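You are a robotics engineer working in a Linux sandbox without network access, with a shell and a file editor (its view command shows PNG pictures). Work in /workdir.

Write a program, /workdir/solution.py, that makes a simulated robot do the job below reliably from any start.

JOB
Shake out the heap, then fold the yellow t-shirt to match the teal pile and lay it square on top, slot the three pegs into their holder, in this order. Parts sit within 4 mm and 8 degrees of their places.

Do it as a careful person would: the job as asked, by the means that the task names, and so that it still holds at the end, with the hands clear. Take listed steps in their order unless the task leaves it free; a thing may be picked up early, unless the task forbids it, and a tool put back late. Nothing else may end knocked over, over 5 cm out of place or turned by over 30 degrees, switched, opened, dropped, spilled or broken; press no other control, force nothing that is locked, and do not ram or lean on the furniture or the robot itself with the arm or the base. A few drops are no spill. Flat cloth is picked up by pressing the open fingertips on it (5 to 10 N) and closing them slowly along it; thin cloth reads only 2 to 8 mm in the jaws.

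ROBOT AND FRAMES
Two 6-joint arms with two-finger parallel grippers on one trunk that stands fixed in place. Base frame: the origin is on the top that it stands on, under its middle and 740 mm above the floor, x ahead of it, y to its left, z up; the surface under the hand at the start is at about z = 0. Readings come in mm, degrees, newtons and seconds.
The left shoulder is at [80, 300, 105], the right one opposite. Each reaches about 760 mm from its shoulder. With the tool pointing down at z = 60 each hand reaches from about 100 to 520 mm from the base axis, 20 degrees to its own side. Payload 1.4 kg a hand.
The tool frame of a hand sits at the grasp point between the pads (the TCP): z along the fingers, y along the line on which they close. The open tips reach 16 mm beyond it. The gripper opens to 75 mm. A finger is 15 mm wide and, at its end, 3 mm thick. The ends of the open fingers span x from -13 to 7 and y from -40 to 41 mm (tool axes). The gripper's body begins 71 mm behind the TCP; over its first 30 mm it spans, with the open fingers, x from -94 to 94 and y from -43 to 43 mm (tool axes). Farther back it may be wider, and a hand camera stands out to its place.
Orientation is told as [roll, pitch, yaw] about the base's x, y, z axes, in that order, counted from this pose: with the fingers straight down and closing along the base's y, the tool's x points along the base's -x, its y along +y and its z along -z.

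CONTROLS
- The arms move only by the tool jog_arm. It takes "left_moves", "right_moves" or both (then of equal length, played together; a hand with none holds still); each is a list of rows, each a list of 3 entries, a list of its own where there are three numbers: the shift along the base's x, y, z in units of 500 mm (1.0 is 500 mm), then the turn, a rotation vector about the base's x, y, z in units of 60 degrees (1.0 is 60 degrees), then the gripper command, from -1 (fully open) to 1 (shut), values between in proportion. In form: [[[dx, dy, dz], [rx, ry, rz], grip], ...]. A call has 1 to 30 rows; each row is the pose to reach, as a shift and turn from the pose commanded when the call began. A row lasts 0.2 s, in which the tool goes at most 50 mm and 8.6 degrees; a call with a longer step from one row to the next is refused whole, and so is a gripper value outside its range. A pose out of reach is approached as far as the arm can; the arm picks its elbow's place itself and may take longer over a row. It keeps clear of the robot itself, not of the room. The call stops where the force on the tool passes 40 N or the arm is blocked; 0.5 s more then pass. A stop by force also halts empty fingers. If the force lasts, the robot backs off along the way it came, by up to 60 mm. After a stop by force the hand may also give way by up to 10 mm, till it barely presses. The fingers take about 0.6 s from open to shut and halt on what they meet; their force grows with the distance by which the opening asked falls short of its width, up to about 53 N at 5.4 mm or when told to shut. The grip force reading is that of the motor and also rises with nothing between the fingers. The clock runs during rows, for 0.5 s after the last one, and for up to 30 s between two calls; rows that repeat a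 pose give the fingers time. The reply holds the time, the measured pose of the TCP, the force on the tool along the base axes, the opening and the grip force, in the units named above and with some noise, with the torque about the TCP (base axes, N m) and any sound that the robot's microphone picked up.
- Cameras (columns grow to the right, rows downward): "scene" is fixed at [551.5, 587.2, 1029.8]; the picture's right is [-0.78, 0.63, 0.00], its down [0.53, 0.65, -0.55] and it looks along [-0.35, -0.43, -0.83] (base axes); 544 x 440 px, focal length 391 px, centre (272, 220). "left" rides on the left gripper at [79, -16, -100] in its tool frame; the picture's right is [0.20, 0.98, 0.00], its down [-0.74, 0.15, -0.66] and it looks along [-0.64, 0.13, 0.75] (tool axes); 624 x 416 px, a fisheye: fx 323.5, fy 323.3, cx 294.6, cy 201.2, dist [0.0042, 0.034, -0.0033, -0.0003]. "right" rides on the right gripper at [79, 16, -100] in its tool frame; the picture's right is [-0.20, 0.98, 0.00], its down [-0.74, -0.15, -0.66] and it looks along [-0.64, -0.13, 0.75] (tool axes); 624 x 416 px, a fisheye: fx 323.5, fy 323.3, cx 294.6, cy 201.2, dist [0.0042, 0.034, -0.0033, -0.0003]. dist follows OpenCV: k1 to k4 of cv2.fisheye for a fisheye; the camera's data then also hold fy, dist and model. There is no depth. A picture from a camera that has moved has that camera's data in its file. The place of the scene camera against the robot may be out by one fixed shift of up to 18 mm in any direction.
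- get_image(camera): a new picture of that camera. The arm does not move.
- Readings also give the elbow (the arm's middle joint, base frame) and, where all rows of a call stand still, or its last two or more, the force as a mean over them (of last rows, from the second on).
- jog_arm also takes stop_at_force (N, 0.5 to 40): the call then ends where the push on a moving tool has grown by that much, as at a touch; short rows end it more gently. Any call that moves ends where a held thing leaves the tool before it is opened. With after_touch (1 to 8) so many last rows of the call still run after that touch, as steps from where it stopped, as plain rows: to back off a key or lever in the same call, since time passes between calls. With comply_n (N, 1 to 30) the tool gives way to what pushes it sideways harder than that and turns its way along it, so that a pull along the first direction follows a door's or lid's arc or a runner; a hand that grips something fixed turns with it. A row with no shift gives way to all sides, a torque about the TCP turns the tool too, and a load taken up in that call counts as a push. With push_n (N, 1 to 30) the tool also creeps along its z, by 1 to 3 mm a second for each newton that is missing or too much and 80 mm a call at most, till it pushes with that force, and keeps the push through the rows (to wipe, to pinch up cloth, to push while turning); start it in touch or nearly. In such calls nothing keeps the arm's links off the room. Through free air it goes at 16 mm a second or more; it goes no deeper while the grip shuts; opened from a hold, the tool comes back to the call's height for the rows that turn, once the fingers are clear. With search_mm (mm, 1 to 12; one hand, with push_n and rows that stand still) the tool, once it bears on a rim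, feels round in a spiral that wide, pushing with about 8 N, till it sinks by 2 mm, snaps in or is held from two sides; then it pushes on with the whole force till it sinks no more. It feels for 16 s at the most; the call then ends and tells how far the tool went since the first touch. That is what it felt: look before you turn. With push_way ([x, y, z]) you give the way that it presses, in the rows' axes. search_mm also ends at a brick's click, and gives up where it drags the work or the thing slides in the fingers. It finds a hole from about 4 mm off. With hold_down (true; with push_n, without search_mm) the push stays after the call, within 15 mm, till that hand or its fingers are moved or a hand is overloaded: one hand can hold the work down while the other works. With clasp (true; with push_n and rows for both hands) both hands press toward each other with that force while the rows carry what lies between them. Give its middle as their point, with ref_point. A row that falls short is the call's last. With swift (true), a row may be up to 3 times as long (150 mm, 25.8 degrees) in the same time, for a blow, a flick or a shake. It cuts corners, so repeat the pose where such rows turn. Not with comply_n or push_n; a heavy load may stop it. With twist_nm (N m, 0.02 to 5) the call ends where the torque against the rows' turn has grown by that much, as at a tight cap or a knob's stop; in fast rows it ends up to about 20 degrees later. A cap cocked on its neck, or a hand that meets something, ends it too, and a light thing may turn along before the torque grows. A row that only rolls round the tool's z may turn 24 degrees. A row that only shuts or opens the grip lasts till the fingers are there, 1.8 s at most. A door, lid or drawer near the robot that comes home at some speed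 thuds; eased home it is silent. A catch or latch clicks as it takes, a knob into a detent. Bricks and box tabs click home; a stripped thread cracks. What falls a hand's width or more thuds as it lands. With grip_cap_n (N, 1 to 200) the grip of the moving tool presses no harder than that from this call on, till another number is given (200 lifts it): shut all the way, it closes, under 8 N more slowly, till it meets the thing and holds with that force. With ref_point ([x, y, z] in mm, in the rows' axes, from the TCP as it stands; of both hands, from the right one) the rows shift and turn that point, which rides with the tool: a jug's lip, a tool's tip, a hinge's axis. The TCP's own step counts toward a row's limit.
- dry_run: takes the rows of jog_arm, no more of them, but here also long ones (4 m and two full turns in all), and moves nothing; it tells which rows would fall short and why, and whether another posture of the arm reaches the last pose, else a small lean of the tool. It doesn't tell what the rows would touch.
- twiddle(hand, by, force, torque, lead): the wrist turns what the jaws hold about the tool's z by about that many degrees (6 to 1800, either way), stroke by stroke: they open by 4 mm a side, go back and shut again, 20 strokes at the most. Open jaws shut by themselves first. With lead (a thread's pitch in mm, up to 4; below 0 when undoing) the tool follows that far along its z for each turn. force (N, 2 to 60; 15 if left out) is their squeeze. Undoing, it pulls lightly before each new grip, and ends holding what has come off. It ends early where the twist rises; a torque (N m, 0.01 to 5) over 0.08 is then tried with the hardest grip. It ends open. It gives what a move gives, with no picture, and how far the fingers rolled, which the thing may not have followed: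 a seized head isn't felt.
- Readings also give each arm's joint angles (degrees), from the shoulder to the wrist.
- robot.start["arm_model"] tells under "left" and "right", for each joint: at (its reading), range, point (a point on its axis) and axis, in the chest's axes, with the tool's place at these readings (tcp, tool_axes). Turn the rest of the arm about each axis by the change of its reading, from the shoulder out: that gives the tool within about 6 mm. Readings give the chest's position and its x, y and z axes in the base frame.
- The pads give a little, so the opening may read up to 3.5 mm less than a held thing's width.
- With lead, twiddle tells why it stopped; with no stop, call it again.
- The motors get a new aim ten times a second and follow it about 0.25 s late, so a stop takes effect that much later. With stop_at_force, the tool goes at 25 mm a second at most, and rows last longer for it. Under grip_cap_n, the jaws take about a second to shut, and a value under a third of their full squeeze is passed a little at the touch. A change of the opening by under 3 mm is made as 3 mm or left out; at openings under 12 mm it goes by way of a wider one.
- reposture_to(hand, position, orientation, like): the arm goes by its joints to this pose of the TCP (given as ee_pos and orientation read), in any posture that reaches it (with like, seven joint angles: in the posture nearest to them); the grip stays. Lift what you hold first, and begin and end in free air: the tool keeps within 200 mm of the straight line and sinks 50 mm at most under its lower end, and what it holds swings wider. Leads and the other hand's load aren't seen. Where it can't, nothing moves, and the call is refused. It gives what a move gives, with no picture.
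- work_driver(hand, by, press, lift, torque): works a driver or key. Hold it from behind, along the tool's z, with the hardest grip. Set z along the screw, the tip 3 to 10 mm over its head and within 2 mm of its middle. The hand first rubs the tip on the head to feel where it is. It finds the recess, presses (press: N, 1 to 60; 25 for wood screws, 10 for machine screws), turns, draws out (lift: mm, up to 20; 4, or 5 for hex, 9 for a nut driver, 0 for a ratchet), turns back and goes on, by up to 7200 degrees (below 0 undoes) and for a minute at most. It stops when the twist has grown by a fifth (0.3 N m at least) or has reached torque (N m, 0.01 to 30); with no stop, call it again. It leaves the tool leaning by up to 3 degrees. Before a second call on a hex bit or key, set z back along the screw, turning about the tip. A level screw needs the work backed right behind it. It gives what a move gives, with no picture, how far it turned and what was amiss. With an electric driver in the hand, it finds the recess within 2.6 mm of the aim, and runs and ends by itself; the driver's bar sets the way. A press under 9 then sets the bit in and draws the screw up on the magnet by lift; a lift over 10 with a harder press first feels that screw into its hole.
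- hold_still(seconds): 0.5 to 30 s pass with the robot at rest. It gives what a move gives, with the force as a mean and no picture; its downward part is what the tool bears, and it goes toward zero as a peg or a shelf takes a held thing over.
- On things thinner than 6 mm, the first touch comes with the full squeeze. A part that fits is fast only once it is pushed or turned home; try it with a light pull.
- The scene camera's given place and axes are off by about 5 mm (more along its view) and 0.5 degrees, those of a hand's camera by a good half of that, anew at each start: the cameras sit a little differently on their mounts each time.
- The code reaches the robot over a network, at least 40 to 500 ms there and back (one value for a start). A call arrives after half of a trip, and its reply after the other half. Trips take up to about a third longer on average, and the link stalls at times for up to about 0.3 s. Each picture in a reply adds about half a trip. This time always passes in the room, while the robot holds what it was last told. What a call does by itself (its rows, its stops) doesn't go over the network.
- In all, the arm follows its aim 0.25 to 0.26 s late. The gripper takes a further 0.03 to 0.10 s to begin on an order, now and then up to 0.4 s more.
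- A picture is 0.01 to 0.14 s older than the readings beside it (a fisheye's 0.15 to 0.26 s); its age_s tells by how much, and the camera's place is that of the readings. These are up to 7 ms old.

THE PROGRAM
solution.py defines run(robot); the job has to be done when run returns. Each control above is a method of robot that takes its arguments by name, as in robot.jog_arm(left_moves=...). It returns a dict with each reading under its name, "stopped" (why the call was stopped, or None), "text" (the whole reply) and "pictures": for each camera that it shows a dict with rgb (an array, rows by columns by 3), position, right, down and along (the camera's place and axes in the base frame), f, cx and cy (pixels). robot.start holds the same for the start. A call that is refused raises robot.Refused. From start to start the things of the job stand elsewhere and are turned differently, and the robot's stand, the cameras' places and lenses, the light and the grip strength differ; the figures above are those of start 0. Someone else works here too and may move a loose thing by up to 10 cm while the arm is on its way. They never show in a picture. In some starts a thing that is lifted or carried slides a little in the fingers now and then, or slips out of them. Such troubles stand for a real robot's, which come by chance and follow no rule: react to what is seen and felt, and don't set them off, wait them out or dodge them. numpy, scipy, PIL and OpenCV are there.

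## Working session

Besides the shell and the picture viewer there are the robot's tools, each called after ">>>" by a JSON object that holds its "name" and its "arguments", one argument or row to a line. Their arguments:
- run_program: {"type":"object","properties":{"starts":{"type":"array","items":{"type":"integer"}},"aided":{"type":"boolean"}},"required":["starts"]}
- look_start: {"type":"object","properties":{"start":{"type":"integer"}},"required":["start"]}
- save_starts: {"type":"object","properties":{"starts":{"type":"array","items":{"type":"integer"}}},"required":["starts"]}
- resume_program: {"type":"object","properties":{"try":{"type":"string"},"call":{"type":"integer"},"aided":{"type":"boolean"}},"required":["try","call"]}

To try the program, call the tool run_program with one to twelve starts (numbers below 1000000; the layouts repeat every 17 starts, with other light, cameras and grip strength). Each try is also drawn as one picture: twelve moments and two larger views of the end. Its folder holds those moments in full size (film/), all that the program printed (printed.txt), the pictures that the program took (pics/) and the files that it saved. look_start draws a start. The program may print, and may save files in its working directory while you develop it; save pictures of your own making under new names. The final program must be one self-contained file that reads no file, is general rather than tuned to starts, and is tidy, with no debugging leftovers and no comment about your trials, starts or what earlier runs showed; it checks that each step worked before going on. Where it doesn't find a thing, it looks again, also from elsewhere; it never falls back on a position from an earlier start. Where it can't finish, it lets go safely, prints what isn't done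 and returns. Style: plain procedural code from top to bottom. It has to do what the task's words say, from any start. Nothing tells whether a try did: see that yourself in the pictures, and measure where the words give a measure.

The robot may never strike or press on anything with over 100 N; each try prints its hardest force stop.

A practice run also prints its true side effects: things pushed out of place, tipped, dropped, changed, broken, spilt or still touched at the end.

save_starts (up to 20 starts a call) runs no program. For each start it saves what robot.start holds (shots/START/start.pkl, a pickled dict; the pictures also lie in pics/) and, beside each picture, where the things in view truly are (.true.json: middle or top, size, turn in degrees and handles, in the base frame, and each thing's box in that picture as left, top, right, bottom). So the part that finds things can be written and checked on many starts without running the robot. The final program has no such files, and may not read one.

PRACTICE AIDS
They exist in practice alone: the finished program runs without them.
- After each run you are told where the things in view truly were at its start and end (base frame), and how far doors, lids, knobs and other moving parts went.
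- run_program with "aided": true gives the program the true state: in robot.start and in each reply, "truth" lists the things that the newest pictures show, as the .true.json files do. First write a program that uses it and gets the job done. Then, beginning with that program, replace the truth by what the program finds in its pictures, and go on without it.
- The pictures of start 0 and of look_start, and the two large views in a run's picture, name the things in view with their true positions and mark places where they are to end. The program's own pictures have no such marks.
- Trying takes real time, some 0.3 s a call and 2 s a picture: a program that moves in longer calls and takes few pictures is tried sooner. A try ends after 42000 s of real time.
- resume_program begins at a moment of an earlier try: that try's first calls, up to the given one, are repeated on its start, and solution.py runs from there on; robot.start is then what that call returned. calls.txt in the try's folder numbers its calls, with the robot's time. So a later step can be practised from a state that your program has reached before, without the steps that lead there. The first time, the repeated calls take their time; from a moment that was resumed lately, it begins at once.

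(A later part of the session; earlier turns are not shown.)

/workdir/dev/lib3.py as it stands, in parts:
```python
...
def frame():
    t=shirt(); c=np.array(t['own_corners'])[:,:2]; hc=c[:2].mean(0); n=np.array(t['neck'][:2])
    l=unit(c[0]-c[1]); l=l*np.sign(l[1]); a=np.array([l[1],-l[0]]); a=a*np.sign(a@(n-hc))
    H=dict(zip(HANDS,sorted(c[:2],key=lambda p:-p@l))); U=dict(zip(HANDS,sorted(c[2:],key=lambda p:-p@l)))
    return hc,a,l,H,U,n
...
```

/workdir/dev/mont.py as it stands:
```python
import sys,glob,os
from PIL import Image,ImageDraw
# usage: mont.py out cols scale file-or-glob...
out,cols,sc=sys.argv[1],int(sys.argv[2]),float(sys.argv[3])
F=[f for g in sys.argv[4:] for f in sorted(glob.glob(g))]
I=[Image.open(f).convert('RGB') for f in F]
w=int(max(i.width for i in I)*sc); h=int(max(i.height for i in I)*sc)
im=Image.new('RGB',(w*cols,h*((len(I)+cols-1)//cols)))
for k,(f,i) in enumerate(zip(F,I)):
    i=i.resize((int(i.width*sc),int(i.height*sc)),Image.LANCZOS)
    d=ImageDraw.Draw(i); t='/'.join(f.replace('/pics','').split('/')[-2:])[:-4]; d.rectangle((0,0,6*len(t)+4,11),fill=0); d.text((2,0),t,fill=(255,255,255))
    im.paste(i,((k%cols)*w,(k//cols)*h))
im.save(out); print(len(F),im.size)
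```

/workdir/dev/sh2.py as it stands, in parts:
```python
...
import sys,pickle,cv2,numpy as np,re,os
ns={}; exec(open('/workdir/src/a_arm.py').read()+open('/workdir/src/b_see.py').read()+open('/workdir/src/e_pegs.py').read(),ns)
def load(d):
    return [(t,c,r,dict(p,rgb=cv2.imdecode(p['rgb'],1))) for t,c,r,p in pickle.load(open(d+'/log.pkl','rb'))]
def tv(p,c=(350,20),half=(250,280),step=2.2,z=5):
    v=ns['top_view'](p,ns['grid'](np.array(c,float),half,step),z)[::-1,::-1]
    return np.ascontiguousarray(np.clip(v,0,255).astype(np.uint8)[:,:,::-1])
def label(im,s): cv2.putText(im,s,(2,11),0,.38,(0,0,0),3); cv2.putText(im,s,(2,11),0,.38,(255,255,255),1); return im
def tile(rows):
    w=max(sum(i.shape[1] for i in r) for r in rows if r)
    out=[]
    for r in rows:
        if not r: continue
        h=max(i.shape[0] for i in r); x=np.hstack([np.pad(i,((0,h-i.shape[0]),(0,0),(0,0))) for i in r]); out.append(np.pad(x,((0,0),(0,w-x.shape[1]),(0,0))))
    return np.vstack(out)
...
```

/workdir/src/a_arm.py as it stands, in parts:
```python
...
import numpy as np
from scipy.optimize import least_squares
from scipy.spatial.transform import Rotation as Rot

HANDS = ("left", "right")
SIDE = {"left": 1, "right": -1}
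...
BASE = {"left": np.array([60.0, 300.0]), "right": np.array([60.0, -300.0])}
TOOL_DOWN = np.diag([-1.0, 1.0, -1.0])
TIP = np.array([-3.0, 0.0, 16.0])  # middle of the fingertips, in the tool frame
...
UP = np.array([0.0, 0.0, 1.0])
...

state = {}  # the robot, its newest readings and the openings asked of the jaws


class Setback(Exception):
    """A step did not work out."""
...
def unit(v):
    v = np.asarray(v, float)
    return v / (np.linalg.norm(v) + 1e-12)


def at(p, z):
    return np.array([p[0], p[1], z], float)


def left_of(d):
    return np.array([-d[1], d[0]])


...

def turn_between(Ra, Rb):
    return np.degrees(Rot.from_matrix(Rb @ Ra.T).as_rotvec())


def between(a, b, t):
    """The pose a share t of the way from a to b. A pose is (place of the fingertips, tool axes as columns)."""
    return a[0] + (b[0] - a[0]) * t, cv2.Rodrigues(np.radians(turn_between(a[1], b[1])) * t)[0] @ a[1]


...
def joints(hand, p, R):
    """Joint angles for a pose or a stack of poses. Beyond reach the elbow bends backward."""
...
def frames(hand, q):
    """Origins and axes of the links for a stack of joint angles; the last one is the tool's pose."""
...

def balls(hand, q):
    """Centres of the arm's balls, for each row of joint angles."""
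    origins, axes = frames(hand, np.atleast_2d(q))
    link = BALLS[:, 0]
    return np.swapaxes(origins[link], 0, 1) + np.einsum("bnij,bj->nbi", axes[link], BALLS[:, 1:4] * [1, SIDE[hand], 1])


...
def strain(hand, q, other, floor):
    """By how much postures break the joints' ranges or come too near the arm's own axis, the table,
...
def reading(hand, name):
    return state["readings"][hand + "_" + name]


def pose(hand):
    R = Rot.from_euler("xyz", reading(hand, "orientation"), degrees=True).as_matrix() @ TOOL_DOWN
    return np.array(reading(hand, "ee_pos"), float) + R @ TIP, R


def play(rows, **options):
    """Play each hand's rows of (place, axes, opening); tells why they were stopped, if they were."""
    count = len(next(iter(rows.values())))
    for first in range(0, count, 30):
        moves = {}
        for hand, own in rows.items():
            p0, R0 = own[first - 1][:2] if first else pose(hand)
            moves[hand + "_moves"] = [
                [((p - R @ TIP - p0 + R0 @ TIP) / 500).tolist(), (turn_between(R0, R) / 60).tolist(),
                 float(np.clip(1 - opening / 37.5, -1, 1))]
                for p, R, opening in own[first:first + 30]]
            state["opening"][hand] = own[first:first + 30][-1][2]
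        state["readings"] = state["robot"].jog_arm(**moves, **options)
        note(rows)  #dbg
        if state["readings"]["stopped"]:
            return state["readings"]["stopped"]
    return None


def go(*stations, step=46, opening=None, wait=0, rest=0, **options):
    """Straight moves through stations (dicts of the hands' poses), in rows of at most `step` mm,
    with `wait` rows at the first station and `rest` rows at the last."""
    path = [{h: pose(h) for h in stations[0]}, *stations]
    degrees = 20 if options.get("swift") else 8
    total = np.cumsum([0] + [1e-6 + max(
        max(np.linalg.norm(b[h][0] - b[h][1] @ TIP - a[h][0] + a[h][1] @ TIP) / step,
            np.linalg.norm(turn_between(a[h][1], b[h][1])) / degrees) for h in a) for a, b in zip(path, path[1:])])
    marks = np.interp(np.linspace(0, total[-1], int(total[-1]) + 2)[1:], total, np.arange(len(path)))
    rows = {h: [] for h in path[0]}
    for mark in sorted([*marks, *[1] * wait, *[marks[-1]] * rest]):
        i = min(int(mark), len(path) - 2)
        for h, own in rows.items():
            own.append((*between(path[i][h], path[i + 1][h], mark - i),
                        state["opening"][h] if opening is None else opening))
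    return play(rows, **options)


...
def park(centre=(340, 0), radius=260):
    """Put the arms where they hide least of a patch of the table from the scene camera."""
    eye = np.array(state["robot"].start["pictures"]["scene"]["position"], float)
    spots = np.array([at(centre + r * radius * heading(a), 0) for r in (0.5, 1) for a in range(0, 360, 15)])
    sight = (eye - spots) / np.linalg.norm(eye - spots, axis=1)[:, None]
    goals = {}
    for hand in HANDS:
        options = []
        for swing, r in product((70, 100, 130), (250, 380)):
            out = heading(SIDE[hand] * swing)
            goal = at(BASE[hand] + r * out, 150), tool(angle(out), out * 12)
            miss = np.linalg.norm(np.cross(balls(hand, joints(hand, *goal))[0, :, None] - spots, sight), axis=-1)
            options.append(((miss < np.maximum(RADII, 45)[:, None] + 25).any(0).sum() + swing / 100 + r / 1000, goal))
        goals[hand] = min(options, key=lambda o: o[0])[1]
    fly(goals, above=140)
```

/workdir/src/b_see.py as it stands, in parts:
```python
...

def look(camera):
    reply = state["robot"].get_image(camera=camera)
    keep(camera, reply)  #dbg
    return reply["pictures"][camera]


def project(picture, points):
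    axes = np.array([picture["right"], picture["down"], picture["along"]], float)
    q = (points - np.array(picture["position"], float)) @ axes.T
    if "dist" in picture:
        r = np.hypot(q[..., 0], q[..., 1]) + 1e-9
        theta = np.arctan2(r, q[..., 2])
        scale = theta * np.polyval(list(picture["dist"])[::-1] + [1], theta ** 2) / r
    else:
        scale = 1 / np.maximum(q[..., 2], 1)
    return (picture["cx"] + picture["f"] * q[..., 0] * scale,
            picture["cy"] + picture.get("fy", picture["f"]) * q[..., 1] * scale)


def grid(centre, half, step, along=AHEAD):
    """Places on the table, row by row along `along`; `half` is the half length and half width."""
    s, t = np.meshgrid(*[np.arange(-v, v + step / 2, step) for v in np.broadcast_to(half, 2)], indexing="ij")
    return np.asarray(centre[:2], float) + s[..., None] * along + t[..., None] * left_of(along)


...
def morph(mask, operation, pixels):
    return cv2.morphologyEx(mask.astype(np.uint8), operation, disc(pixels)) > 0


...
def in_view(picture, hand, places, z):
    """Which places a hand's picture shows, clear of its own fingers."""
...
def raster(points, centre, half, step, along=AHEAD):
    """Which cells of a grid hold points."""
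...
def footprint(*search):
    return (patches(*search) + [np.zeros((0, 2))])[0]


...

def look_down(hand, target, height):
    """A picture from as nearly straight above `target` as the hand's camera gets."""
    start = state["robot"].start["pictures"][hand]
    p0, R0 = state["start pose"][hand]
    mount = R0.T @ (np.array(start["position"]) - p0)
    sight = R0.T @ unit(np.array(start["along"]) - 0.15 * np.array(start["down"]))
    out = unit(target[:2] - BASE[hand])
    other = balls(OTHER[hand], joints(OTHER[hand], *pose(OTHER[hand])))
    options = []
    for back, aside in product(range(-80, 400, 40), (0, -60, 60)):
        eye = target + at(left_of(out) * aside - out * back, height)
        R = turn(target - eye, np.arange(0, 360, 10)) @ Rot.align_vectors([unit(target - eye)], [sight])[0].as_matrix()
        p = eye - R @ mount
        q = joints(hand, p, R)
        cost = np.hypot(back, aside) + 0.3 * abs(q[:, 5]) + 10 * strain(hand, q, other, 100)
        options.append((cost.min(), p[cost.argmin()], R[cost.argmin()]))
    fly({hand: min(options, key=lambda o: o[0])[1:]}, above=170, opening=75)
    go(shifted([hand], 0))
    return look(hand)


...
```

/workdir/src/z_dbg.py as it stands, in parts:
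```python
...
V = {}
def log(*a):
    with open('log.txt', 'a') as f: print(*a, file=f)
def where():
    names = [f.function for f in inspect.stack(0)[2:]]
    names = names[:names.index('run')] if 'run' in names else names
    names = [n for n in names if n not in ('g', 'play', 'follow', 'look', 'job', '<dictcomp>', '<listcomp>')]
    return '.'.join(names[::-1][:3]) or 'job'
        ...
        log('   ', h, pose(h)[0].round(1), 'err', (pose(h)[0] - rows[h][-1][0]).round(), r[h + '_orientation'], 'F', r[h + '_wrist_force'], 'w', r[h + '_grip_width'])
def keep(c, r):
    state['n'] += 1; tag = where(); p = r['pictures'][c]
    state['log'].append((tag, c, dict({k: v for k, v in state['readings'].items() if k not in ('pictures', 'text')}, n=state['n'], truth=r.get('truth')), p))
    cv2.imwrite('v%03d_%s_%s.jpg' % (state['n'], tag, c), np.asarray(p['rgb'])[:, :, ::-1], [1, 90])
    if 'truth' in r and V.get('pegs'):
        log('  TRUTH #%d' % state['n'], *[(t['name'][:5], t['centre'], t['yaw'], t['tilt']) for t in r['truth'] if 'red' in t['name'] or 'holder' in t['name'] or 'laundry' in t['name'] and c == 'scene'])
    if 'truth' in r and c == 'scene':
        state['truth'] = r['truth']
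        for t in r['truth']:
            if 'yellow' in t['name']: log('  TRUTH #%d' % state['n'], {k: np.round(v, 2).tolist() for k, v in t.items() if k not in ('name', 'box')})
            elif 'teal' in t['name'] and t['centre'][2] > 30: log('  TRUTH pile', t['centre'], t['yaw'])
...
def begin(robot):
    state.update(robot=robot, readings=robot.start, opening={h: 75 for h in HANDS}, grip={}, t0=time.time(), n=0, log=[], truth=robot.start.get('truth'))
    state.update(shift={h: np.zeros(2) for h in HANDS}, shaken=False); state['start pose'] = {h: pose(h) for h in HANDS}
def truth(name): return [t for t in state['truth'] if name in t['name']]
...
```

View /tmp/a.jpg

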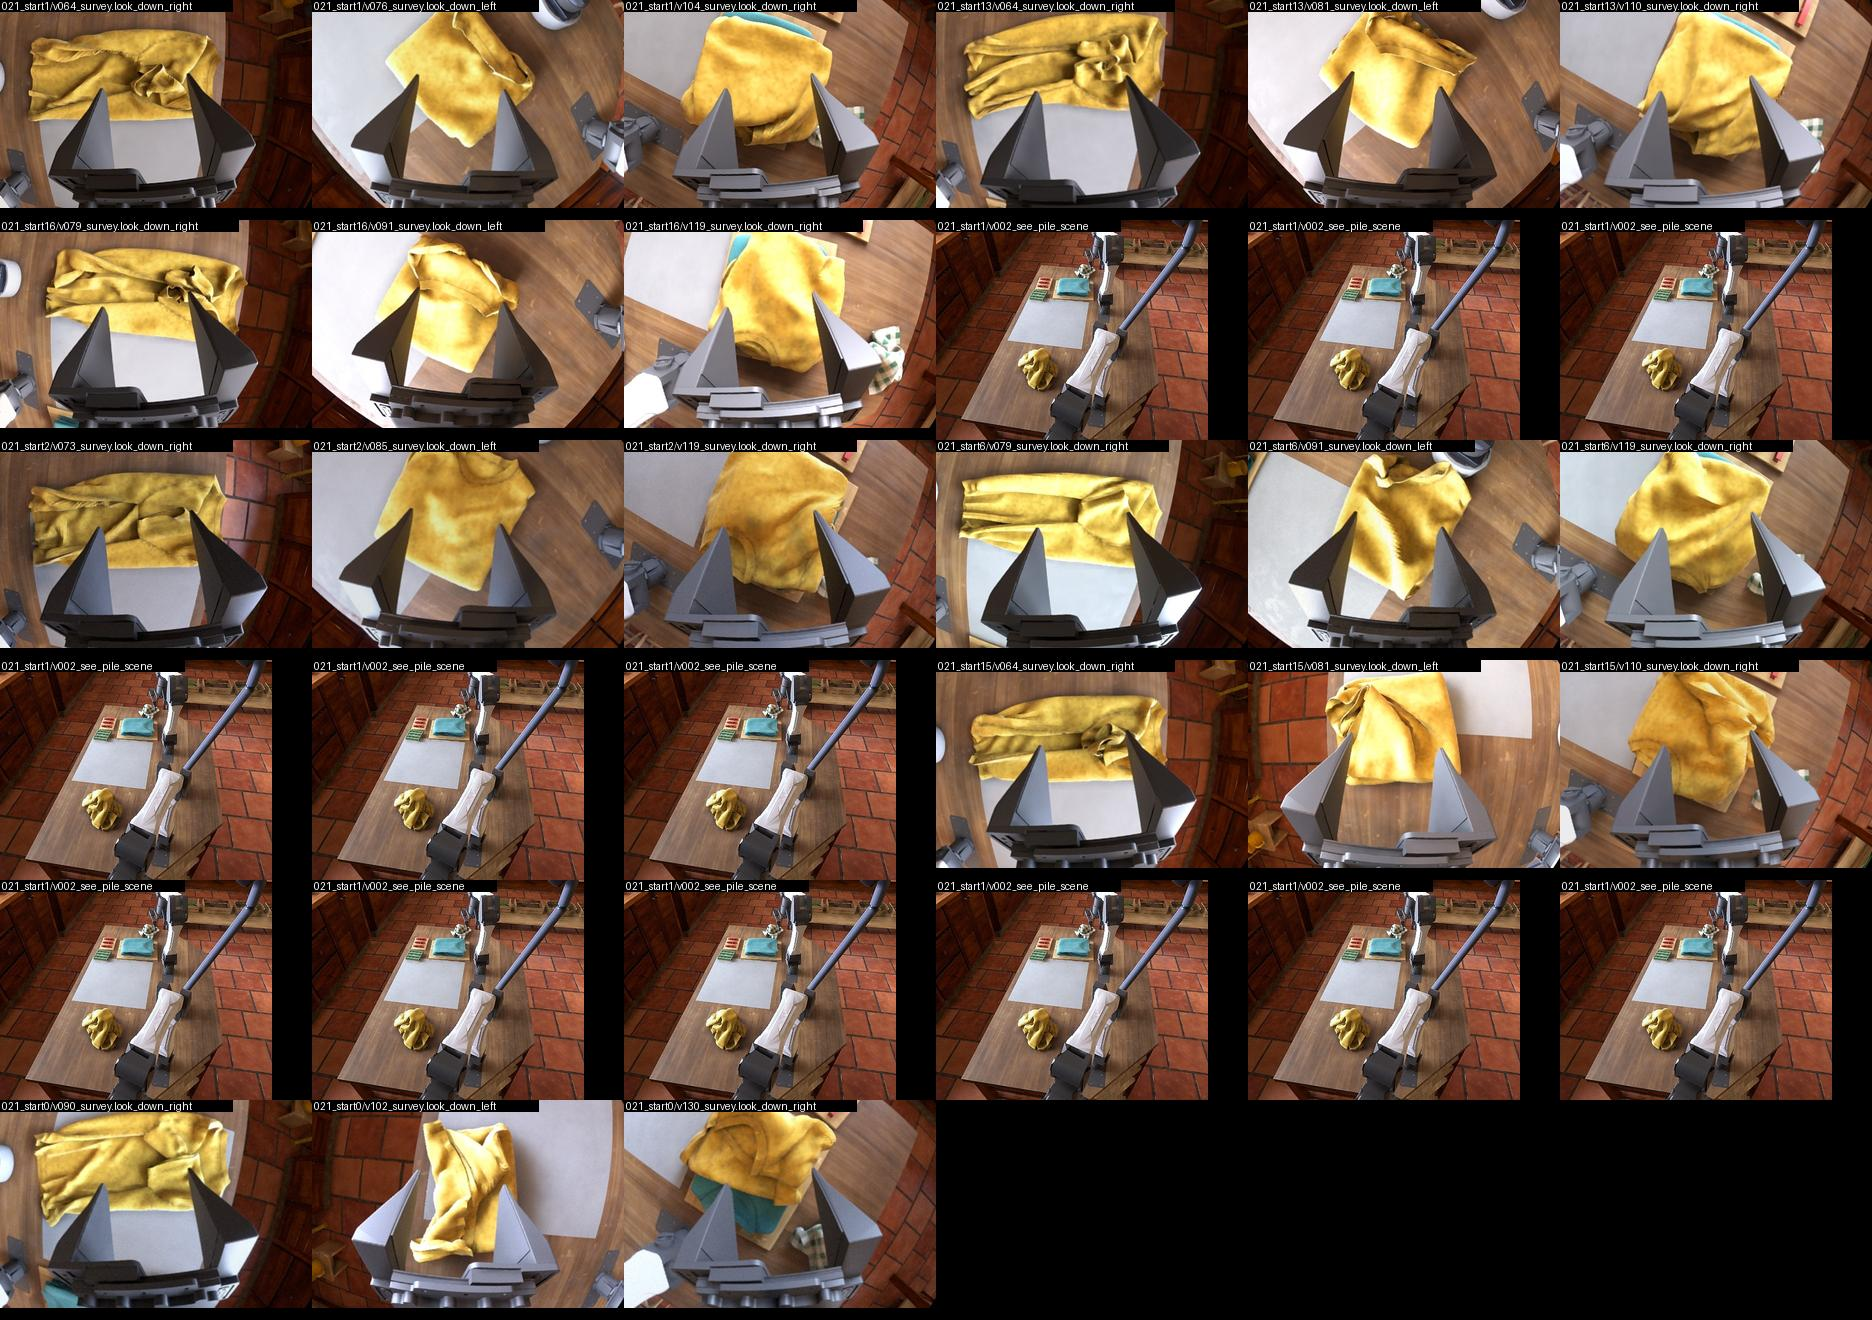

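```bash
cd /workdir; for s in 1 13 16 15 2 6 0; do echo "== $s"; awk '/fold_side.fold t/{c++; if(c%2==1){getline a; getline b; print a; print b}} /^  fold /{print} /fold_in_half.fold t/{getline a; getline b; print a; print b; exit}' runs/021_start$s/log.txt | cut -c1-130; done; python dev/mont.py /tmp/a.jpg 3 1 $(for s in 1 13 16 15 2 6; do ls runs/021_start$s/*survey.look_down* | head -1; done)
```

```text
== 1
  fold left radius 107 start [477. 226.  -0.] goal [479.   4.  12.]
  fold right radius 39 start [182. 147.   7.] goal [180.  62.  12.]
    left [477.4   0.8   8.9] err [-1. -4. -3.] [-8.0, -9.9, 1.3] F [-4.5, 2.4, 0.8] w 2.0
    right [181.9  59.1   6.7] err [ 2. -3. -5.] [24.2, -2.8, -17.5] F [-0.3, -0.8, 9.8] w 1.7
  fold left radius 4 start [ 200. -139.   14.] goal [ 189. -118.   12.]
  fold right radius 94 start [ 450. -179.    1.] goal [456.  12.  12.]
    left [ 190.1 -119.1    9.3] err [ 1. -1. -3.] [-28.2, 1.6, 10.6] F [2.4, -3.9, 4.3] w 2.0
    right [453.7  15.5   9.8] err [-3.  3. -2.] [20.2, -9.1, -4.4] F [-6.0, -3.3, 1.3] w 1.7
  fold left radius 179 start [547.  86.   4.] goal [184.  57.  22.]
  fold right radius 184 start [551. -47.   3.] goal [176. -78.  22.]
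== 13
  fold left radius 82 start [488. 194.   2.] goal [502.  26.  12.]
  fold right radius 36 start [181. 152.  16.] goal [183.  71.  12.]
    left [499.5  25.2   9.8] err [-2. -1. -2.] [-10.1, -10.0, 5.6] F [-7.1, 3.9, 3.2] w 2.7
    right [188.   81.8  16.1] err [ 5. 11.  4.] [28.1, -2.9, -13.0] F [-0.9, -4.0, 19.2] w 2.0
  fold left radius 19 start [ 209. -162.   16.] goal [ 201. -114.   12.]
  fold right radius 86 start [ 500. -173.    4.] goal [494.   2.  12.]
    left [ 202.2 -113.8    9.6] err [ 2.  0. -2.] [-28.3, 3.5, 16.9] F [1.4, -1.5, 5.4] w 3.7
    right [492.7   7.6  14.6] err [-1.  6.  3.] [26.1, -10.2, -2.7] F [-5.3, -5.8, 10.0] w 4.1
  fold left radius 187 start [566.  97.   5.] goal [191.  45.  22.]
  fold right radius 156 start [570. -24.  14.] goal [254. -72.  22.]
== 16
  fold left radius 71 start [487. 171.   2.] goal [494.  22.  12.]
  fold right radius 34 start [201. 149.  10.] goal [195.  67.  12.]
    left [489.7  19.3  10.8] err [-4. -2. -1.] [-7.5, -10.3, 1.7] F [-6.7, 4.9, 6.4] w 3.0
    right [198.7  67.2   9.5] err [ 4.  1. -2.] [25.1, -3.6, -18.1] F [1.0, -0.2, 11.4] w 2.4
  fold left radius 24 start [ 178. -161.   21.] goal [ 175. -109.   12.]
  fold right radius 81 start [ 455. -173.    1.] goal [461.  -8.  12.]
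    left [ 176.3 -115.2   16.8] err [ 1. -6.  5.] [-28.4, 1.4, 13.5] F [1.3, 1.1, 12.4] w 1.9
    right [459.4  -5.2   9.7] err [-2.  3. -2.] [16.4, -8.4, -2.3] F [-5.8, -4.1, 3.9] w 4.6
  fold left radius 186 start [558.  54.   9.] goal [182.  45.  22.]
  fold right radius 173 start [559. -58.   8.] goal [207. -71.  22.]
== 15
  fold left radius 92 start [483. 202.   0.] goal [496.  15.  12.]
  fold right radius 41 start [190. 152.   6.] goal [190.  59.  12.]
    left [492.8  14.3   8.1] err [-3. -1. -4.] [-10.0, -10.1, 3.8] F [-3.9, 3.1, 3.9] w 2.2
    right [190.7  57.    7.5] err [ 1. -2. -5.] [23.0, -2.1, -15.6] F [1.0, -0.2, 11.3] w 2.1
  fold left radius 38 start [ 191. -179.   15.] goal [194. -99.  12.]
  fold right radius 80 start [ 464. -170.    2.] goal [462.  -6.  12.]
    left [202.2 -98.3   8.5] err [ 8.  0. -4.] [-23.0, 2.0, 15.8] F [1.9, -2.8, 2.7] w 1.4
    right [463.7  -1.4  10.4] err [ 2.  4. -2.] [14.0, -8.9, -1.6] F [-6.2, -4.3, 2.0] w 2.0
  fold left radius 170 start [181.  44.   0.] goal [528.  70.  22.]
  fold right radius 166 start [191. -47.   5.] goal [531. -26.  22.]
== 2
  fold left radius 68 start [524. 181.   4.] goal [536.  42.  12.]
  fold right radius 34 start [187. 153.  16.] goal [183.  74.  12.]
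    left [531.3  38.9   8.6] err [-5. -3. -3.] [-15.0, -12.4, 7.1] F [-3.1, 2.1, 5.8] w 3.0
    right [183.6  78.9  13.6] err [1. 5. 2.] [23.8, -0.3, -13.8] F [0.7, -0.4, 11.7] w 1.9
  fold left radius 16 start [ 195. -148.   13.] goal [ 188. -104.   12.]
  fold right radius 74 start [ 526. -167.    5.] goal [523. -10.  12.]
    left [ 191.7 -102.8    8. ] err [ 4.  1. -4.] [-25.5, -2.4, 20.7] F [0.0, -0.4, 10.0] w 1.8
    right [520.9  -3.6  13.6] err [-2.  7.  2.] [29.5, -8.6, -1.6] F [-6.6, -3.9, 6.4] w 1.5
  fold left radius 179 start [553.  84.   6.] goal [191.  55.  22.]
  fold right radius 186 start [583. -23.  11.] goal [204. -60.  22.]
== 6
  fold left radius 123 start [446. 248.  -1.] goal [474.  -1.  12.]
  fold right radius 29 start [169. 118.   8.] goal [166.  49.  12.]
    left [473.2  -2.8   8.9] err [-0. -2. -3.] [-5.6, -11.3, 5.9] F [-3.9, 2.3, 0.0] w 1.6
    right [165.2  42.4   9. ] err [-0. -7. -3.] [32.0, 0.6, -7.5] F [1.4, 2.5, 1.2] w 2.7
  fold left radius 33 start [ 197. -173.   15.] goal [189. -91.  12.]
  fold right radius 126 start [ 484. -204.    2.] goal [468.  52.  12.]
    left [191.9 -88.4   9. ] err [ 2.  3. -3.] [-33.3, 1.8, 15.3] F [1.7, -1.1, 4.8] w 2.5
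    right [469.3  56.4  10.2] err [ 1.  4. -2.] [19.8, -12.6, 0.6] F [-6.6, -4.6, 2.4] w 2.5
  fold left radius 186 start [515. 107.   0.] goal [148.  62.  22.]
  fold right radius 206 start [547. -29.   2.] goal [130. -86.  22.]
== 0
  fold left radius 80 start [438. 260.   1.] goal [477. 100.  12.]
  fold right radius 28 start [147. 164.  17.] goal [155.  98.  12.]
    left [477.1  97.5  10.3] err [-0. -2. -2.] [3.1, -5.8, 11.7] F [-4.2, 2.3, 2.4] w 2.2
    right [154.   97.9  13.8] err [-1. -0.  2.] [26.7, 2.3, 0.2] F [1.0, -1.6, 11.2] w 2.9
  fold left radius 20 start [ 217. -140.   15.] goal [203. -93.  12.]
  fold right radius 97 start [ 533. -117.    5.] goal [491.  73.  12.]
    left [204.3 -93.6   8.4] err [ 1. -0. -4.] [-28.8, 3.7, 24.9] F [2.2, -0.4, 6.1] w 2.2
    right [489.5  77.1  14.9] err [-1.  4.  3.] [36.6, -15.0, 2.1] F [-5.5, -3.7, 6.5] w 2.0
  fold left radius 184 start [136.  68.   7.] goal [493. 181.  22.]
  fold right radius 187 start [184. -96.   3.] goal [545.  19.  22.]
6 (1872, 832)
```

View /tmp/a.jpg

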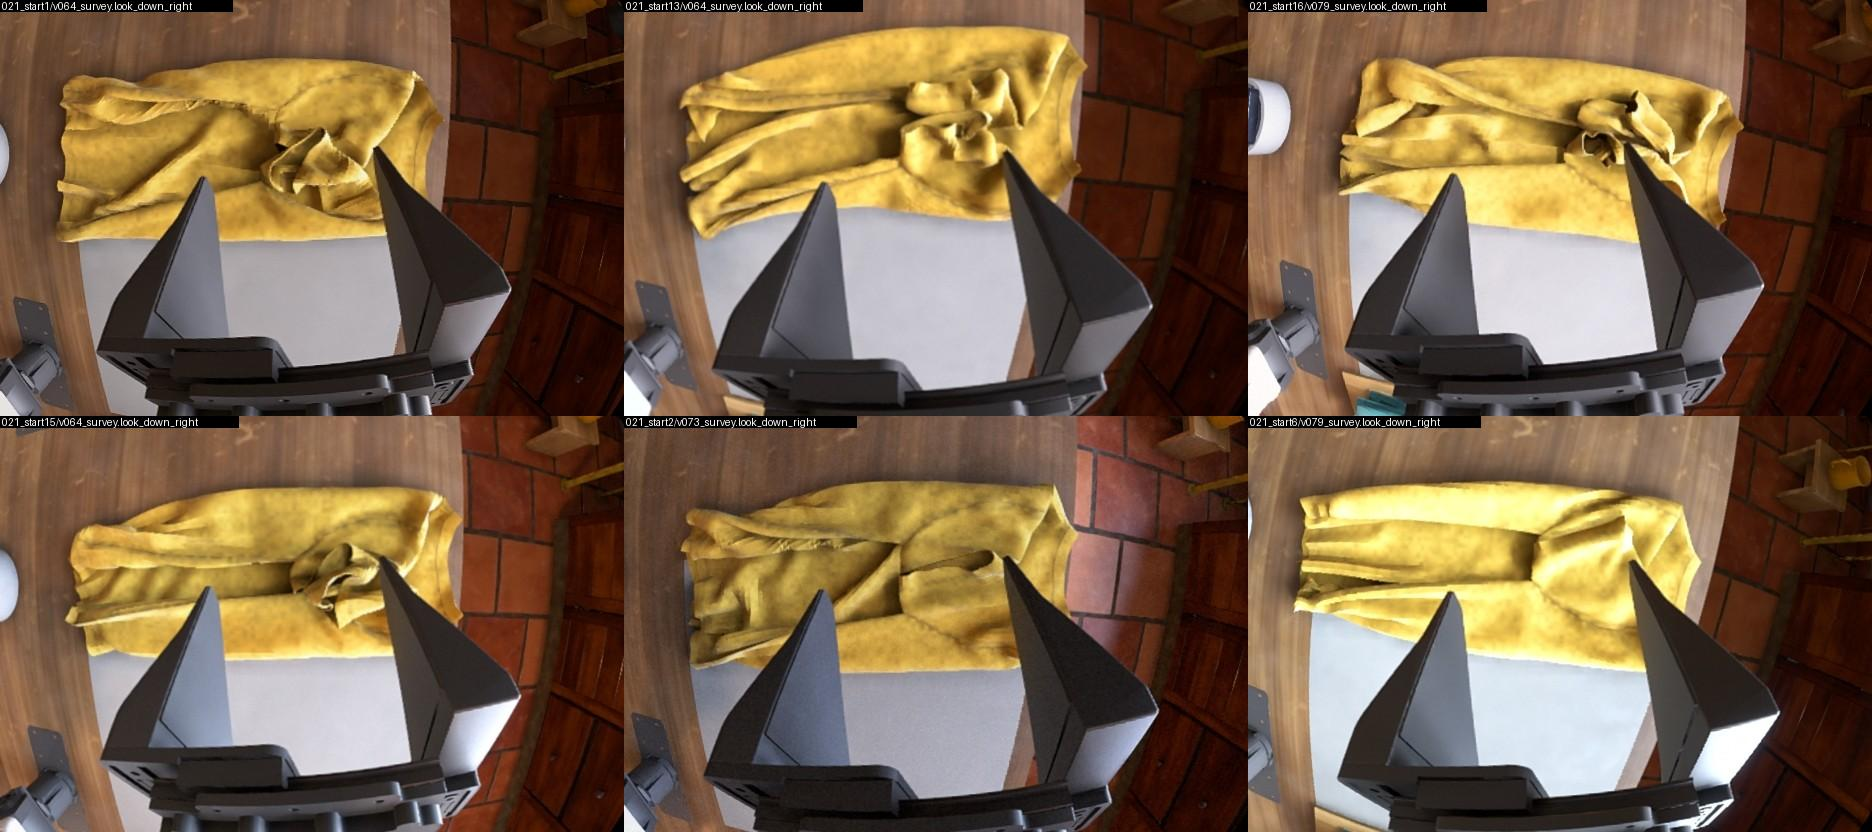

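```bash
cd /workdir; cat > /tmp/t2.py <<'E'
import sys; sys.path.insert(0,'/workdir/dev')
from sh2 import *
ims=[]
for s in [1,13,16,15,8,2,6,0,12,3,5]:
    L=load('runs/021_start%d'%s); i=[k for k,e in enumerate(L) if e[0].startswith('fold_sides')][0]
    sc=[e for e in L[:i] if e[1]=='scene'][-1]
    ims.append(label(tv(sc[3],(370,20),(250,290),1.6,3),str(s)))
    T=[t for t in sc[2]['truth'] if 'yellow' in t['name']][0]; print(s,{k:np.round(v,2).tolist() for k,v in T.items() if k in('top_z','lies_open','neck','own_corners')})
cv2.imwrite('/tmp/a.jpg',tile([ims[i:i+4] for i in range(0,12,4)]))
E
python /tmp/t2.py
```

```text
1 {'top_z': 31.0, 'own_corners': [[166.0, -130.0, 11.0], [163.0, 165.0, 4.0], [479.0, 232.0, 1.0], [468.0, -160.0, 9.0]], 'lies_open': 0.95, 'neck': [582.0, 2.0, 2.0]}
13 {'top_z': 26.0, 'own_corners': [[185.0, -163.0, 2.0], [168.0, 145.0, 8.0], [499.0, 173.0, 1.0], [499.0, -195.0, 13.0]], 'lies_open': 0.94, 'neck': [594.0, 25.0, 1.0]}
16 {'top_z': 36.0, 'own_corners': [[169.0, -161.0, 11.0], [178.0, 146.0, 5.0], [476.0, 191.0, 1.0], [455.0, -183.0, 7.0]], 'lies_open': 0.92, 'neck': [587.0, -3.0, 2.0]}
15 {'top_z': 36.0, 'own_corners': [[172.0, -156.0, 10.0], [168.0, 149.0, 8.0], [470.0, 208.0, 1.0], [472.0, -176.0, 5.0]], 'lies_open': 0.93, 'neck': [587.0, 19.0, 2.0]}
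8 {'top_z': 23.0, 'own_corners': [[172.0, -143.0, 4.0], [174.0, 168.0, 9.0], [540.0, 176.0, 1.0], [477.0, -155.0, 7.0]], 'lies_open': 0.93, 'neck': [594.0, 17.0, 1.0]}
2 {'top_z': 27.0, 'own_corners': [[178.0, -155.0, 13.0], [180.0, 151.0, 15.0], [532.0, 160.0, 16.0], [530.0, -134.0, 23.0]], 'lies_open': 0.92, 'neck': [601.0, 13.0, -2.0]}
6 {'top_z': 27.0, 'own_corners': [[171.0, -151.0, 6.0], [144.0, 135.0, 15.0], [467.0, 258.0, 4.0], [486.0, -206.0, 19.0]], 'lies_open': 0.97, 'neck': [574.0, 25.0, 2.0]}
0 {'top_z': 29.0, 'own_corners': [[194.0, -126.0, 8.0], [128.0, 153.0, 6.0], [466.0, 246.0, 22.0], [538.0, -129.0, 16.0]], 'lies_open': 0.92, 'neck': [563.0, 109.0, 2.0]}
12 {'top_z': 39.0, 'own_corners': [[201.0, -133.0, 9.0], [138.0, 175.0, 3.0], [432.0, 255.0, 1.0], [504.0, -96.0, 9.0]], 'lies_open': 0.94, 'neck': [579.0, 114.0, 2.0]}
3 {'top_z': 32.0, 'own_corners': [[182.0, -155.0, 10.0], [185.0, 124.0, 13.0], [498.0, 220.0, 19.0], [533.0, -205.0, 14.0]], 'lies_open': 0.92, 'neck': [599.0, -2.0, 1.0]}
5 {'top_z': 51.0, 'own_corners': [[171.0, -146.0, 13.0], [177.0, 148.0, 10.0], [530.0, 175.0, 2.0], [501.0, -168.0, 48.0]], 'lies_open': 0.88, 'neck': [591.0, -22.0, 2.0]}
```

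View /tmp/a.jpg

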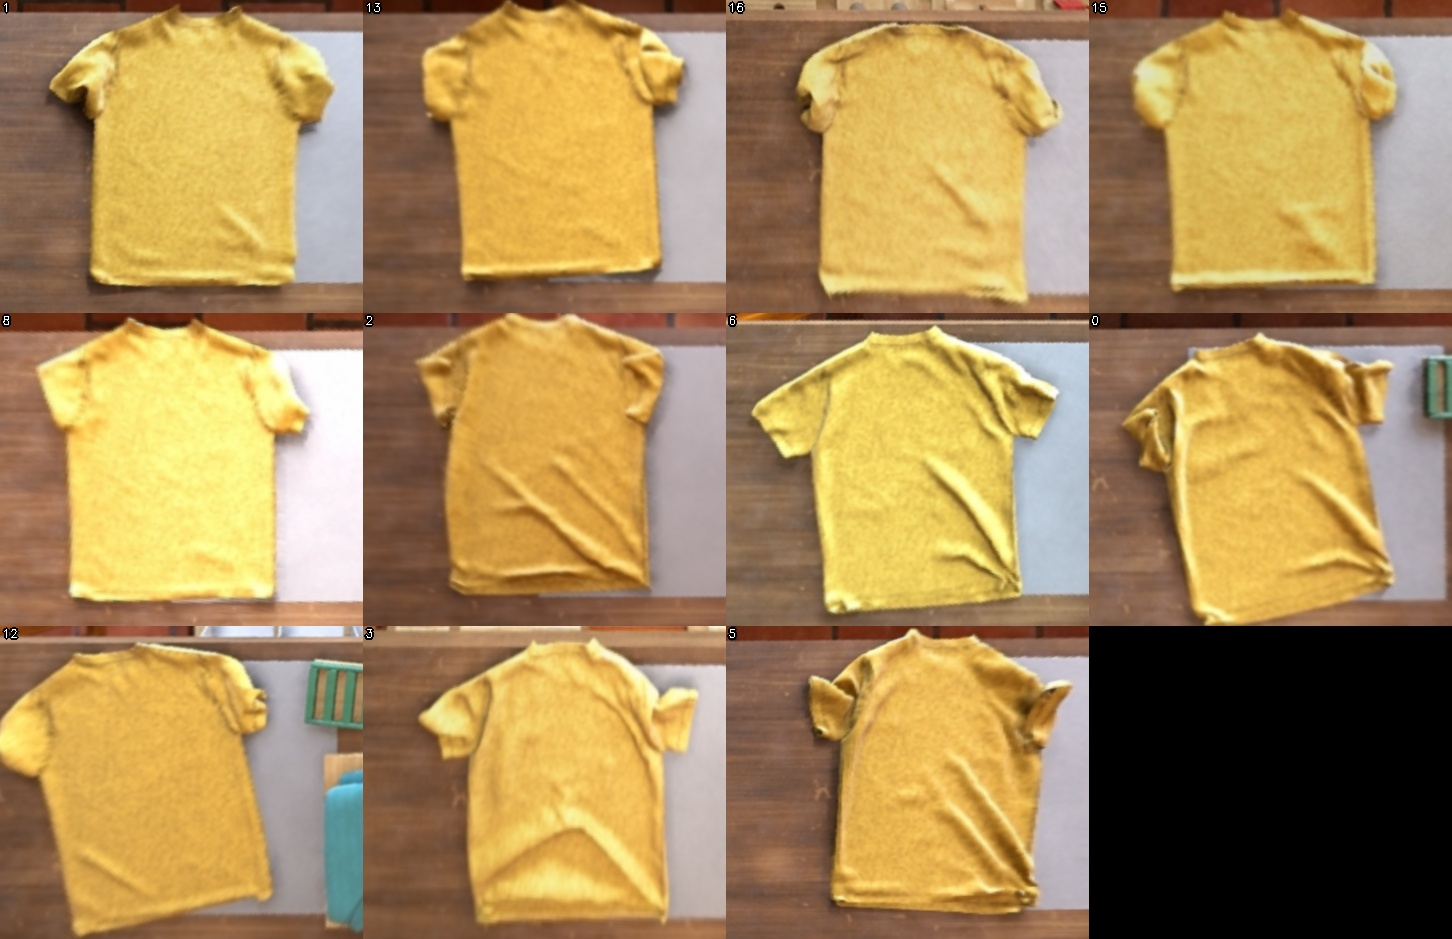

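```bash
cd /workdir; cp -r src old/src_022; python - <<'E'
import re
a=open('src/a_arm.py').read()
a=a.replace('''from scipy.optimize import least_squares
''','''from scipy.ndimage import map_coordinates
from scipy.optimize import least_squares
''')
a=a.replace('''
state = {}  # the robot, its newest readings and the openings asked of the jaws
''','''# Usual errors and their spread: of the six joints and the hand's droop (degrees), then of a camera's mount
# (shifts in mm, turns in degrees).
ARM_ERRORS = np.array([[0, 0.2, 0.3, 0.9, 0, 0, 1.3, 0, 0, 0, 0, 0, 0],
                       [1.3, 0.5, 0.6, 1.8, 1.7, 2, 0.3, 1.5, 1.5, 1.5, 0.3, 0.3, 0.3]])
SCENE_ERRORS = np.array([[0, 0, 0, 0, 0, 0], [10, 10, 10, 0.4, 0.4, 0.5]])
ERRORS = {"left": ARM_ERRORS, "right": ARM_ERRORS, "scene": SCENE_ERRORS}

state = {}  # the robot, its newest readings and their errors, the openings asked of the jaws and what they pinch
''')
a=a.replace('''def turn_between(Ra, Rb):''','''def turn_by(degrees):
    """The rotation with this rotation vector."""
    return cv2.Rodrigues(np.radians(degrees))[0]


def turn_between(Ra, Rb):''')
a=a.replace("cv2.Rodrigues(np.radians(turn_between(a[1], b[1])) * t)[0] @ a[1]","turn_by(turn_between(a[1], b[1]) * t) @ a[1]")
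a=a.replace('''def balls(hand, q):''','''def twists(hand, p, R, point):
    """How a point on the hand shifts and turns for one degree of each joint, and of the hand's droop."""
    origins, axes = [part[:, 0] for part in frames(hand, joints(hand, p, R)[None])]
    lines = np.array([UP, *[axes[0][:, 1]] * 3, -axes[2][:, 0], R[:, 2], np.cross(UP, R[:, 2])])
    pivots = np.array([at(BASE[hand], 0), *origins[[0, 1, 2, 3, 3, 2]]])
    return np.hstack([np.radians(np.cross(lines, point - pivots)), lines])


def trued(hand, p, R, sign=1):
    """The true pose for a read one, or with a sign of -1 the other way round."""
    twist = sign * state["errors"][hand][:7] @ twists(hand, p, R, p)
    return p + twist[:3], turn_by(twist[3:]) @ R


def balls(hand, q):''')
a=a.replace('''def pose(hand):
    R = Rot.from_euler("xyz", reading(hand, "orientation"), degrees=True).as_matrix() @ TOOL_DOWN
    return np.array(reading(hand, "ee_pos"), float) + R @ TIP, R
''','''def read_pose(hand):
    R = Rot.from_euler("xyz", reading(hand, "orientation"), degrees=True).as_matrix() @ TOOL_DOWN
    return np.array(reading(hand, "ee_pos"), float) + R @ TIP, R


def pose(hand):
    return trued(hand, *read_pose(hand))
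''')
a=a.replace('''            p0, R0 = own[first - 1][:2] if first else pose(hand)
            moves[hand + "_moves"] = [
                [((p - R @ TIP - p0 + R0 @ TIP) / 500).tolist(), (turn_between(R0, R) / 60).tolist(),
                 float(np.clip(1 - opening / 37.5, -1, 1))]
                for p, R, opening in own[first:first + 30]]
            state["opening"][hand] = own[first:first + 30][-1][2]
''','''            p0, R0 = trued(hand, *(own[first - 1][:2] if first else pose(hand)), -1)
            moves[hand + "_moves"] = []
            for place, axes, opening in own[first:first + 30]:
                p, R = trued(hand, place, axes, -1)
                moves[hand + "_moves"].append([((p - R @ TIP - p0 + R0 @ TIP) / 500).tolist(),
                                               (turn_between(R0, R) / 60).tolist(),
                                               float(np.clip(1 - opening / 37.5, -1, 1))])
                state["opening"][hand] = opening
''')
a=a.replace('''    degrees = 20 if options.get("swift") else 8
''','''    degrees = 20 if options.get("swift") else 7.5
''').replace("step=46,","step=44,")
a=a.replace('''    eye = np.array(state["robot"].start["pictures"]["scene"]["position"], float)
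    spots''','''    eye = np.array(state["robot"].start["pictures"]["scene"]["position"], float)
    spots''')
open('src/a_arm.py','w').write(a)

b=open('src/b_see.py').read()
b=b.replace('''def look(camera):
    reply = state["robot"].get_image(camera=camera)
    keep(camera, reply)  #dbg
    return reply["pictures"][camera]
''','''def look(camera):
    """A new picture, with the camera's pose corrected for the errors known so far."""
    reply = state["robot"].get_image(camera=camera)
    picture = reply["pictures"][camera]
    eye, effects = np.array(picture["position"], float), np.eye(6)
    if camera in HANDS:
        p, R = read_pose(camera)
        effects = np.vstack([twists(camera, p, R, eye), np.kron(np.eye(2), R.T)])
    twist = state["errors"][camera] @ effects
    axes = {name: turn_by(twist[3:]) @ picture[name] for name in ("right", "down", "along")}
    picture = dict(picture, position=eye + twist[:3], effects=effects, **axes)
    keep(camera, reply, picture)  #dbg
    return picture
''')
b=b.replace('''q = (points - np.array(picture["position"], float)) @ axes.T''','''q = (points - picture["position"]) @ axes.T''')
b=b.replace('''def look_down(hand, target, height):
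    """A picture from as nearly straight above `target` as the hand's camera gets."""
    start = state["robot"].start["pictures"][hand]
    p0, R0 = state["start pose"][hand]
    mount = R0.T @ (np.array(start["position"]) - p0)
    sight = R0.T @ unit(np.array(start["along"]) - 0.15 * np.array(start["down"]))
''','''def camera_mount(hand):
    """Where the hand's camera sits, and its line of sight over the fingertips, in the tool frame."""
    picture, (p, R) = state["readings"]["pictures"][hand], read_pose(hand)
    return R.T @ (picture["position"] - p), R.T @ unit(picture["along"] - 0.15 * np.array(picture["down"]))


def look_down(hand, target, height, roll=0):
    """A picture from as nearly straight above `target` as the hand's camera gets, with the wrist rolled
    by about so many degrees."""
    mount, sight = state["mount"][hand]
''')
b=b.replace("0.3 * abs(q[:, 5])","0.3 * abs(q[:, 5] - roll)")
b=b.replace('''strain(hand, q, other, 100)''','''strain(hand, q, other, 60)''')
b+='''

# ---------------------------------------------------------------- calibrating

EDGE_HEIGHT = 4  # of the outline of a flat shirt


def on_table(eye, sights):
    return eye + sights * (EDGE_HEIGHT - eye[2]) / sights[:, 2:]


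def shirt_edge(picture, hand, centre):
    """Lines of sight to the shirt's outline in a hand's picture."""
    places = grid(centre, 330, 1.5)
    cloth = raster(footprint(picture, yellow, centre, 330, 1.5, (EDGE_HEIGHT,)), centre, 330, 1.5)
    edge = morph(cloth, cv2.MORPH_GRADIENT, 3) & morph(in_view(picture, hand, places, EDGE_HEIGHT), cv2.MORPH_ERODE, 9)
    sights = np.column_stack([places[edge], np.full(edge.sum(), EDGE_HEIGHT)])[::9] - picture["position"]
    return sights[-sights[:, 2] > 0.5 * np.linalg.norm(sights, axis=1)]


def fit_errors(outline, eye, views):
    """Further errors of the arms and cameras with which the hands' views of the shirt's edge fall on its outline
    as the scene camera shows it from `eye`, and the median distance that is left."""
    centre = outline.mean(0)
    inside = np.uint8(raster(outline, centre, 400, 2))
    distance = cv2.distanceTransform(1 - inside, cv2.DIST_L2, 0) - cv2.distanceTransform(inside, cv2.DIST_L2, 0)
    distance = 2 * cv2.GaussianBlur(distance - 0.5 * np.sign(distance), (0, 0), 1.5)

    def errors_of(x):
        return {name: part * ERRORS[name][1] for name, part in zip(ERRORS, np.split(x[1:], [13, 26]))}

    def distances(x):
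        errors, places = errors_of(x), []
        for hand, picture, sights in views:
            twist = errors[hand] @ picture["effects"]
            places.append(on_table(picture["position"] + twist[:3], sights @ turn_by(twist[3:]).T))
        seen = on_table(eye, (np.vstack(places) - eye - errors["scene"][:3]) @ turn_by(errors["scene"][3:]))
        return map_coordinates(distance, (seen[:, :2] - centre + 400).T / 2, order=1, mode="nearest") - 3 * x[0]

    x = np.zeros(33)
    for limit in (40, 12, 5):
        x = least_squares(lambda x: np.append(limit * np.tanh(distances(x) / limit) / 7, x), x, max_nfev=15).x
    log('  calibrated', 'grow', (3 * x[0]).round(1), 'left', np.percentile(abs(distances(x)), [50, 80, 95]).round(1), len(distances(x)))  #dbg
    return errors_of(x), np.median(abs(distances(x)))


def calibrate(hem, along):
    """Find the errors of the arms and cameras from views of the flat shirt's corners in many postures."""
    state["errors"] = {name: usual for name, (usual, _) in ERRORS.items()}
    park()
    scene, views = look("scene"), []
    outline = footprint(scene, yellow, hem + along * 200, 400, 2, (EDGE_HEIGHT,))
    for hand in HANDS:
        for s, t, height, roll in V['views']:
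            target = hem + along * s + left_of(along) * t * SIDE[hand]
            picture = look_down(hand, at(target, 0), height, roll * SIDE[hand])
            views.append((hand, picture, shirt_edge(picture, hand, hem + along * 200)))
        park()
    errors, left = fit_errors(outline, scene["position"], views)
    if left > 4:
        raise Setback("the cameras do not agree on where the shirt lies")
    state["errors"] = {name: state["errors"][name] + errors[name] for name in errors}
    log('  errors', {k: v.round(1).tolist() for k, v in state['errors'].items()})  #dbg
'''
open('src/b_see.py','w').write(b)
z=open('src/z_dbg.py').read()
z=z.replace("def keep(c, r):\n    state['n'] += 1; tag = where(); p = r['pictures'][c]","def keep(c, r, p):\n    state['n'] += 1; tag = where()")
z=z.replace("truth=r.get('truth')), p))","truth=r.get('truth'), errors=dict(state['errors']), raw={k: v for k, v in r['pictures'][c].items() if k != 'rgb'}), p))")
z=z.replace("state.update(shift={h: np.zeros(2) for h in HANDS}, shaken=False); state['start pose'] = {h: pose(h) for h in HANDS}","state.update(shaken=False, errors={name: usual for name, (usual, _) in ERRORS.items()}); state['mount'] = {h: camera_mount(h) for h in HANDS}")
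open('src/z_dbg.py','w').write(z)
E
cat > /tmp/t3.py <<'E'
import sys; sys.path.insert(0,'/workdir/dev')
from sh2 import *
import time
ns['log']=print; ns['keep']=lambda *a:None
globals().update({k:v for k,v in ns.items() if not k.startswith('__')})
np.set_printoptions(suppress=True,linewidth=200,precision=1)
class Rb:
    def get_image(s,camera): return {'pictures':{camera:s.p}}
state['robot']=rb=Rb()
for s in [1,13,16,15,8,2,6,0,12,3,5]:
    L=load('runs/021_start%d'%s); i=[k for k,e in enumerate(L) if e[0].startswith('fold_sides')][0]
    j=[k for k,e in enumerate(L[:i]) if e[1]=='scene'][-1]; state['errors']={n:u for n,(u,_) in ERRORS.items()}
    rb.p=L[j][3]; sc=look('scene'); out=footprint(sc,yellow,(370,0),400,2,(4,)); views=[]
    for t,c,r,p in L[j+1:i+2]:
        state['readings']=r; rb.p=p; pic=look(c); views.append((c,pic,shirt_edge(pic,c,np.array([370,0]))))
    t=time.time(); e,left=fit_errors(out,sc['position'],views)
    print(s,[(v[0],len(v[2])) for v in views],'%.1fs'%(time.time()-t),'L',e['left'][:6],'R',e['right'][:6],e['scene'])
E
python /tmp/t3.py
```

```text
  calibrated grow -3.9 left [ 1.7  3.9 11.7] 171
1 [('left', 101), ('left', 44), ('right', 26)] 0.1s L [-0.2  0.5  0.2 -0.1  0.  -2.3] R [ 0.1 -0.  -0.1 -0.6  1.  -0.8] [-6.1  7.8 -1.8  0.2  0.3 -0.3]
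  calibrated grow -0.7 left [ 1.5  3.2 10.5] 157
13 [('left', 85), ('left', 43), ('right', 29)] 0.1s L [ 0.5  0.3 -0.2 -0.9 -0.7  0.5] R [-0.8 -0.  -0.1 -0.7 -1.1 -0.4] [-7.6  3.4 -1.5  0.   0.1 -0. ]
  calibrated grow 1.6 left [ 3.   8.2 34.2] 136
16 [('left', 90), ('left', 44), ('right', 2)] 0.1s L [ 0.2 -0.2  0.1  0.8 -0.1  1.8] R [ 0.  0.  0. -0.  0.  0.] [ 4.7 -3.2  3.5  0.1  0.   0.2]
  calibrated grow -10.8 left [ 3.9  7.6 32.8] 168
15 [('left', 95), ('left', 57), ('right', 16)] 0.1s L [-0.1  0.4  0.2 -0.9 -0.2 -0.8] R [-0.4 -0.  -0.  -0.5 -0.4  0. ] [-0.1  0.7  0.8 -0.2 -0.   0.1]
  calibrated grow -8.5 left [ 2.1  4.6 46.9] 134
8 [('left', 101), ('left', 30), ('right', 3)] 0.1s L [-0.2  0.1  0.5  1.8 -0.3  0.6] R [-0.4 -0.2 -0.  -0.  -0.5 -0. ] [ 4.  -9.1  1.5 -0.6 -0.1 -0.3]
  calibrated grow 6.6 left [ 1.5  3.4 11.7] 166
2 [('left', 80), ('left', 42), ('right', 44)] 0.1s L [ 0.6 -0.2 -0.4 -0.7  0.1 -0. ] R [-0.2 -0.   0.  -0.7  0.1 -1.6] [-4.9 -6.  -2.3 -0.3  0.1 -0.1]
  calibrated grow -10.1 left [ 3.5  7.8 19.5] 190
6 [('left', 116), ('left', 45), ('right', 29)] 0.1s L [ 0.2 -0.1 -0.2  0.1 -0.8 -1. ] R [-0.4  0.  -0.  -0.  -0.5 -0.1] [-4.3  4.4  4.5  0.2  0.2  0. ]
  calibrated grow -0.8 left [1.3 2.4 3.8] 155
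0 [('left', 96), ('left', 40), ('right', 19)] 0.1s L [-0.3 -0.4  0.1 -0.6 -1.7 -1.1] R [ 0.  -0.1 -0.1  0.9  0.2  0.3] [-4.3  8.6 -5.1  0.3 -0.  -0.5]
  calibrated grow -8.7 left [ 1.6  3.7 19. ] 151
12 [('left', 95), ('left', 36), ('right', 20)] 0.1s L [-0.2  0.1  0.2  0.5 -0.1  0.9] R [ 0.3 -0.  -0.  -0.  -0.1 -0. ] [-1.  -1.1 -2.6 -0.1 -0.   0.1]
  calibrated grow 3.2 left [ 3.3  9.2 17.4] 135
3 [('left', 72), ('left', 48), ('right', 15)] 0.1s L [ 0.   0.1 -0.2 -0.3  0.4  0.8] R [ 0.4 -0.1 -0.1  0.2  0.4 -0. ] [ 1.3  0.4 -0.1 -0.   0.  -0. ]
  calibrated grow -9.4 left [ 2.2  9.  45.6] 86
5 [('left', 45), ('right', 38), ('left', 3)] 0.1s L [-0.2  0.1  0.   0.1 -0.2 -0.4] R [-0.1  0.   0.  -0.3 -0.2  0. ] [ 1.9  2.1 -2.3  0.2  0.1 -0.1]
```

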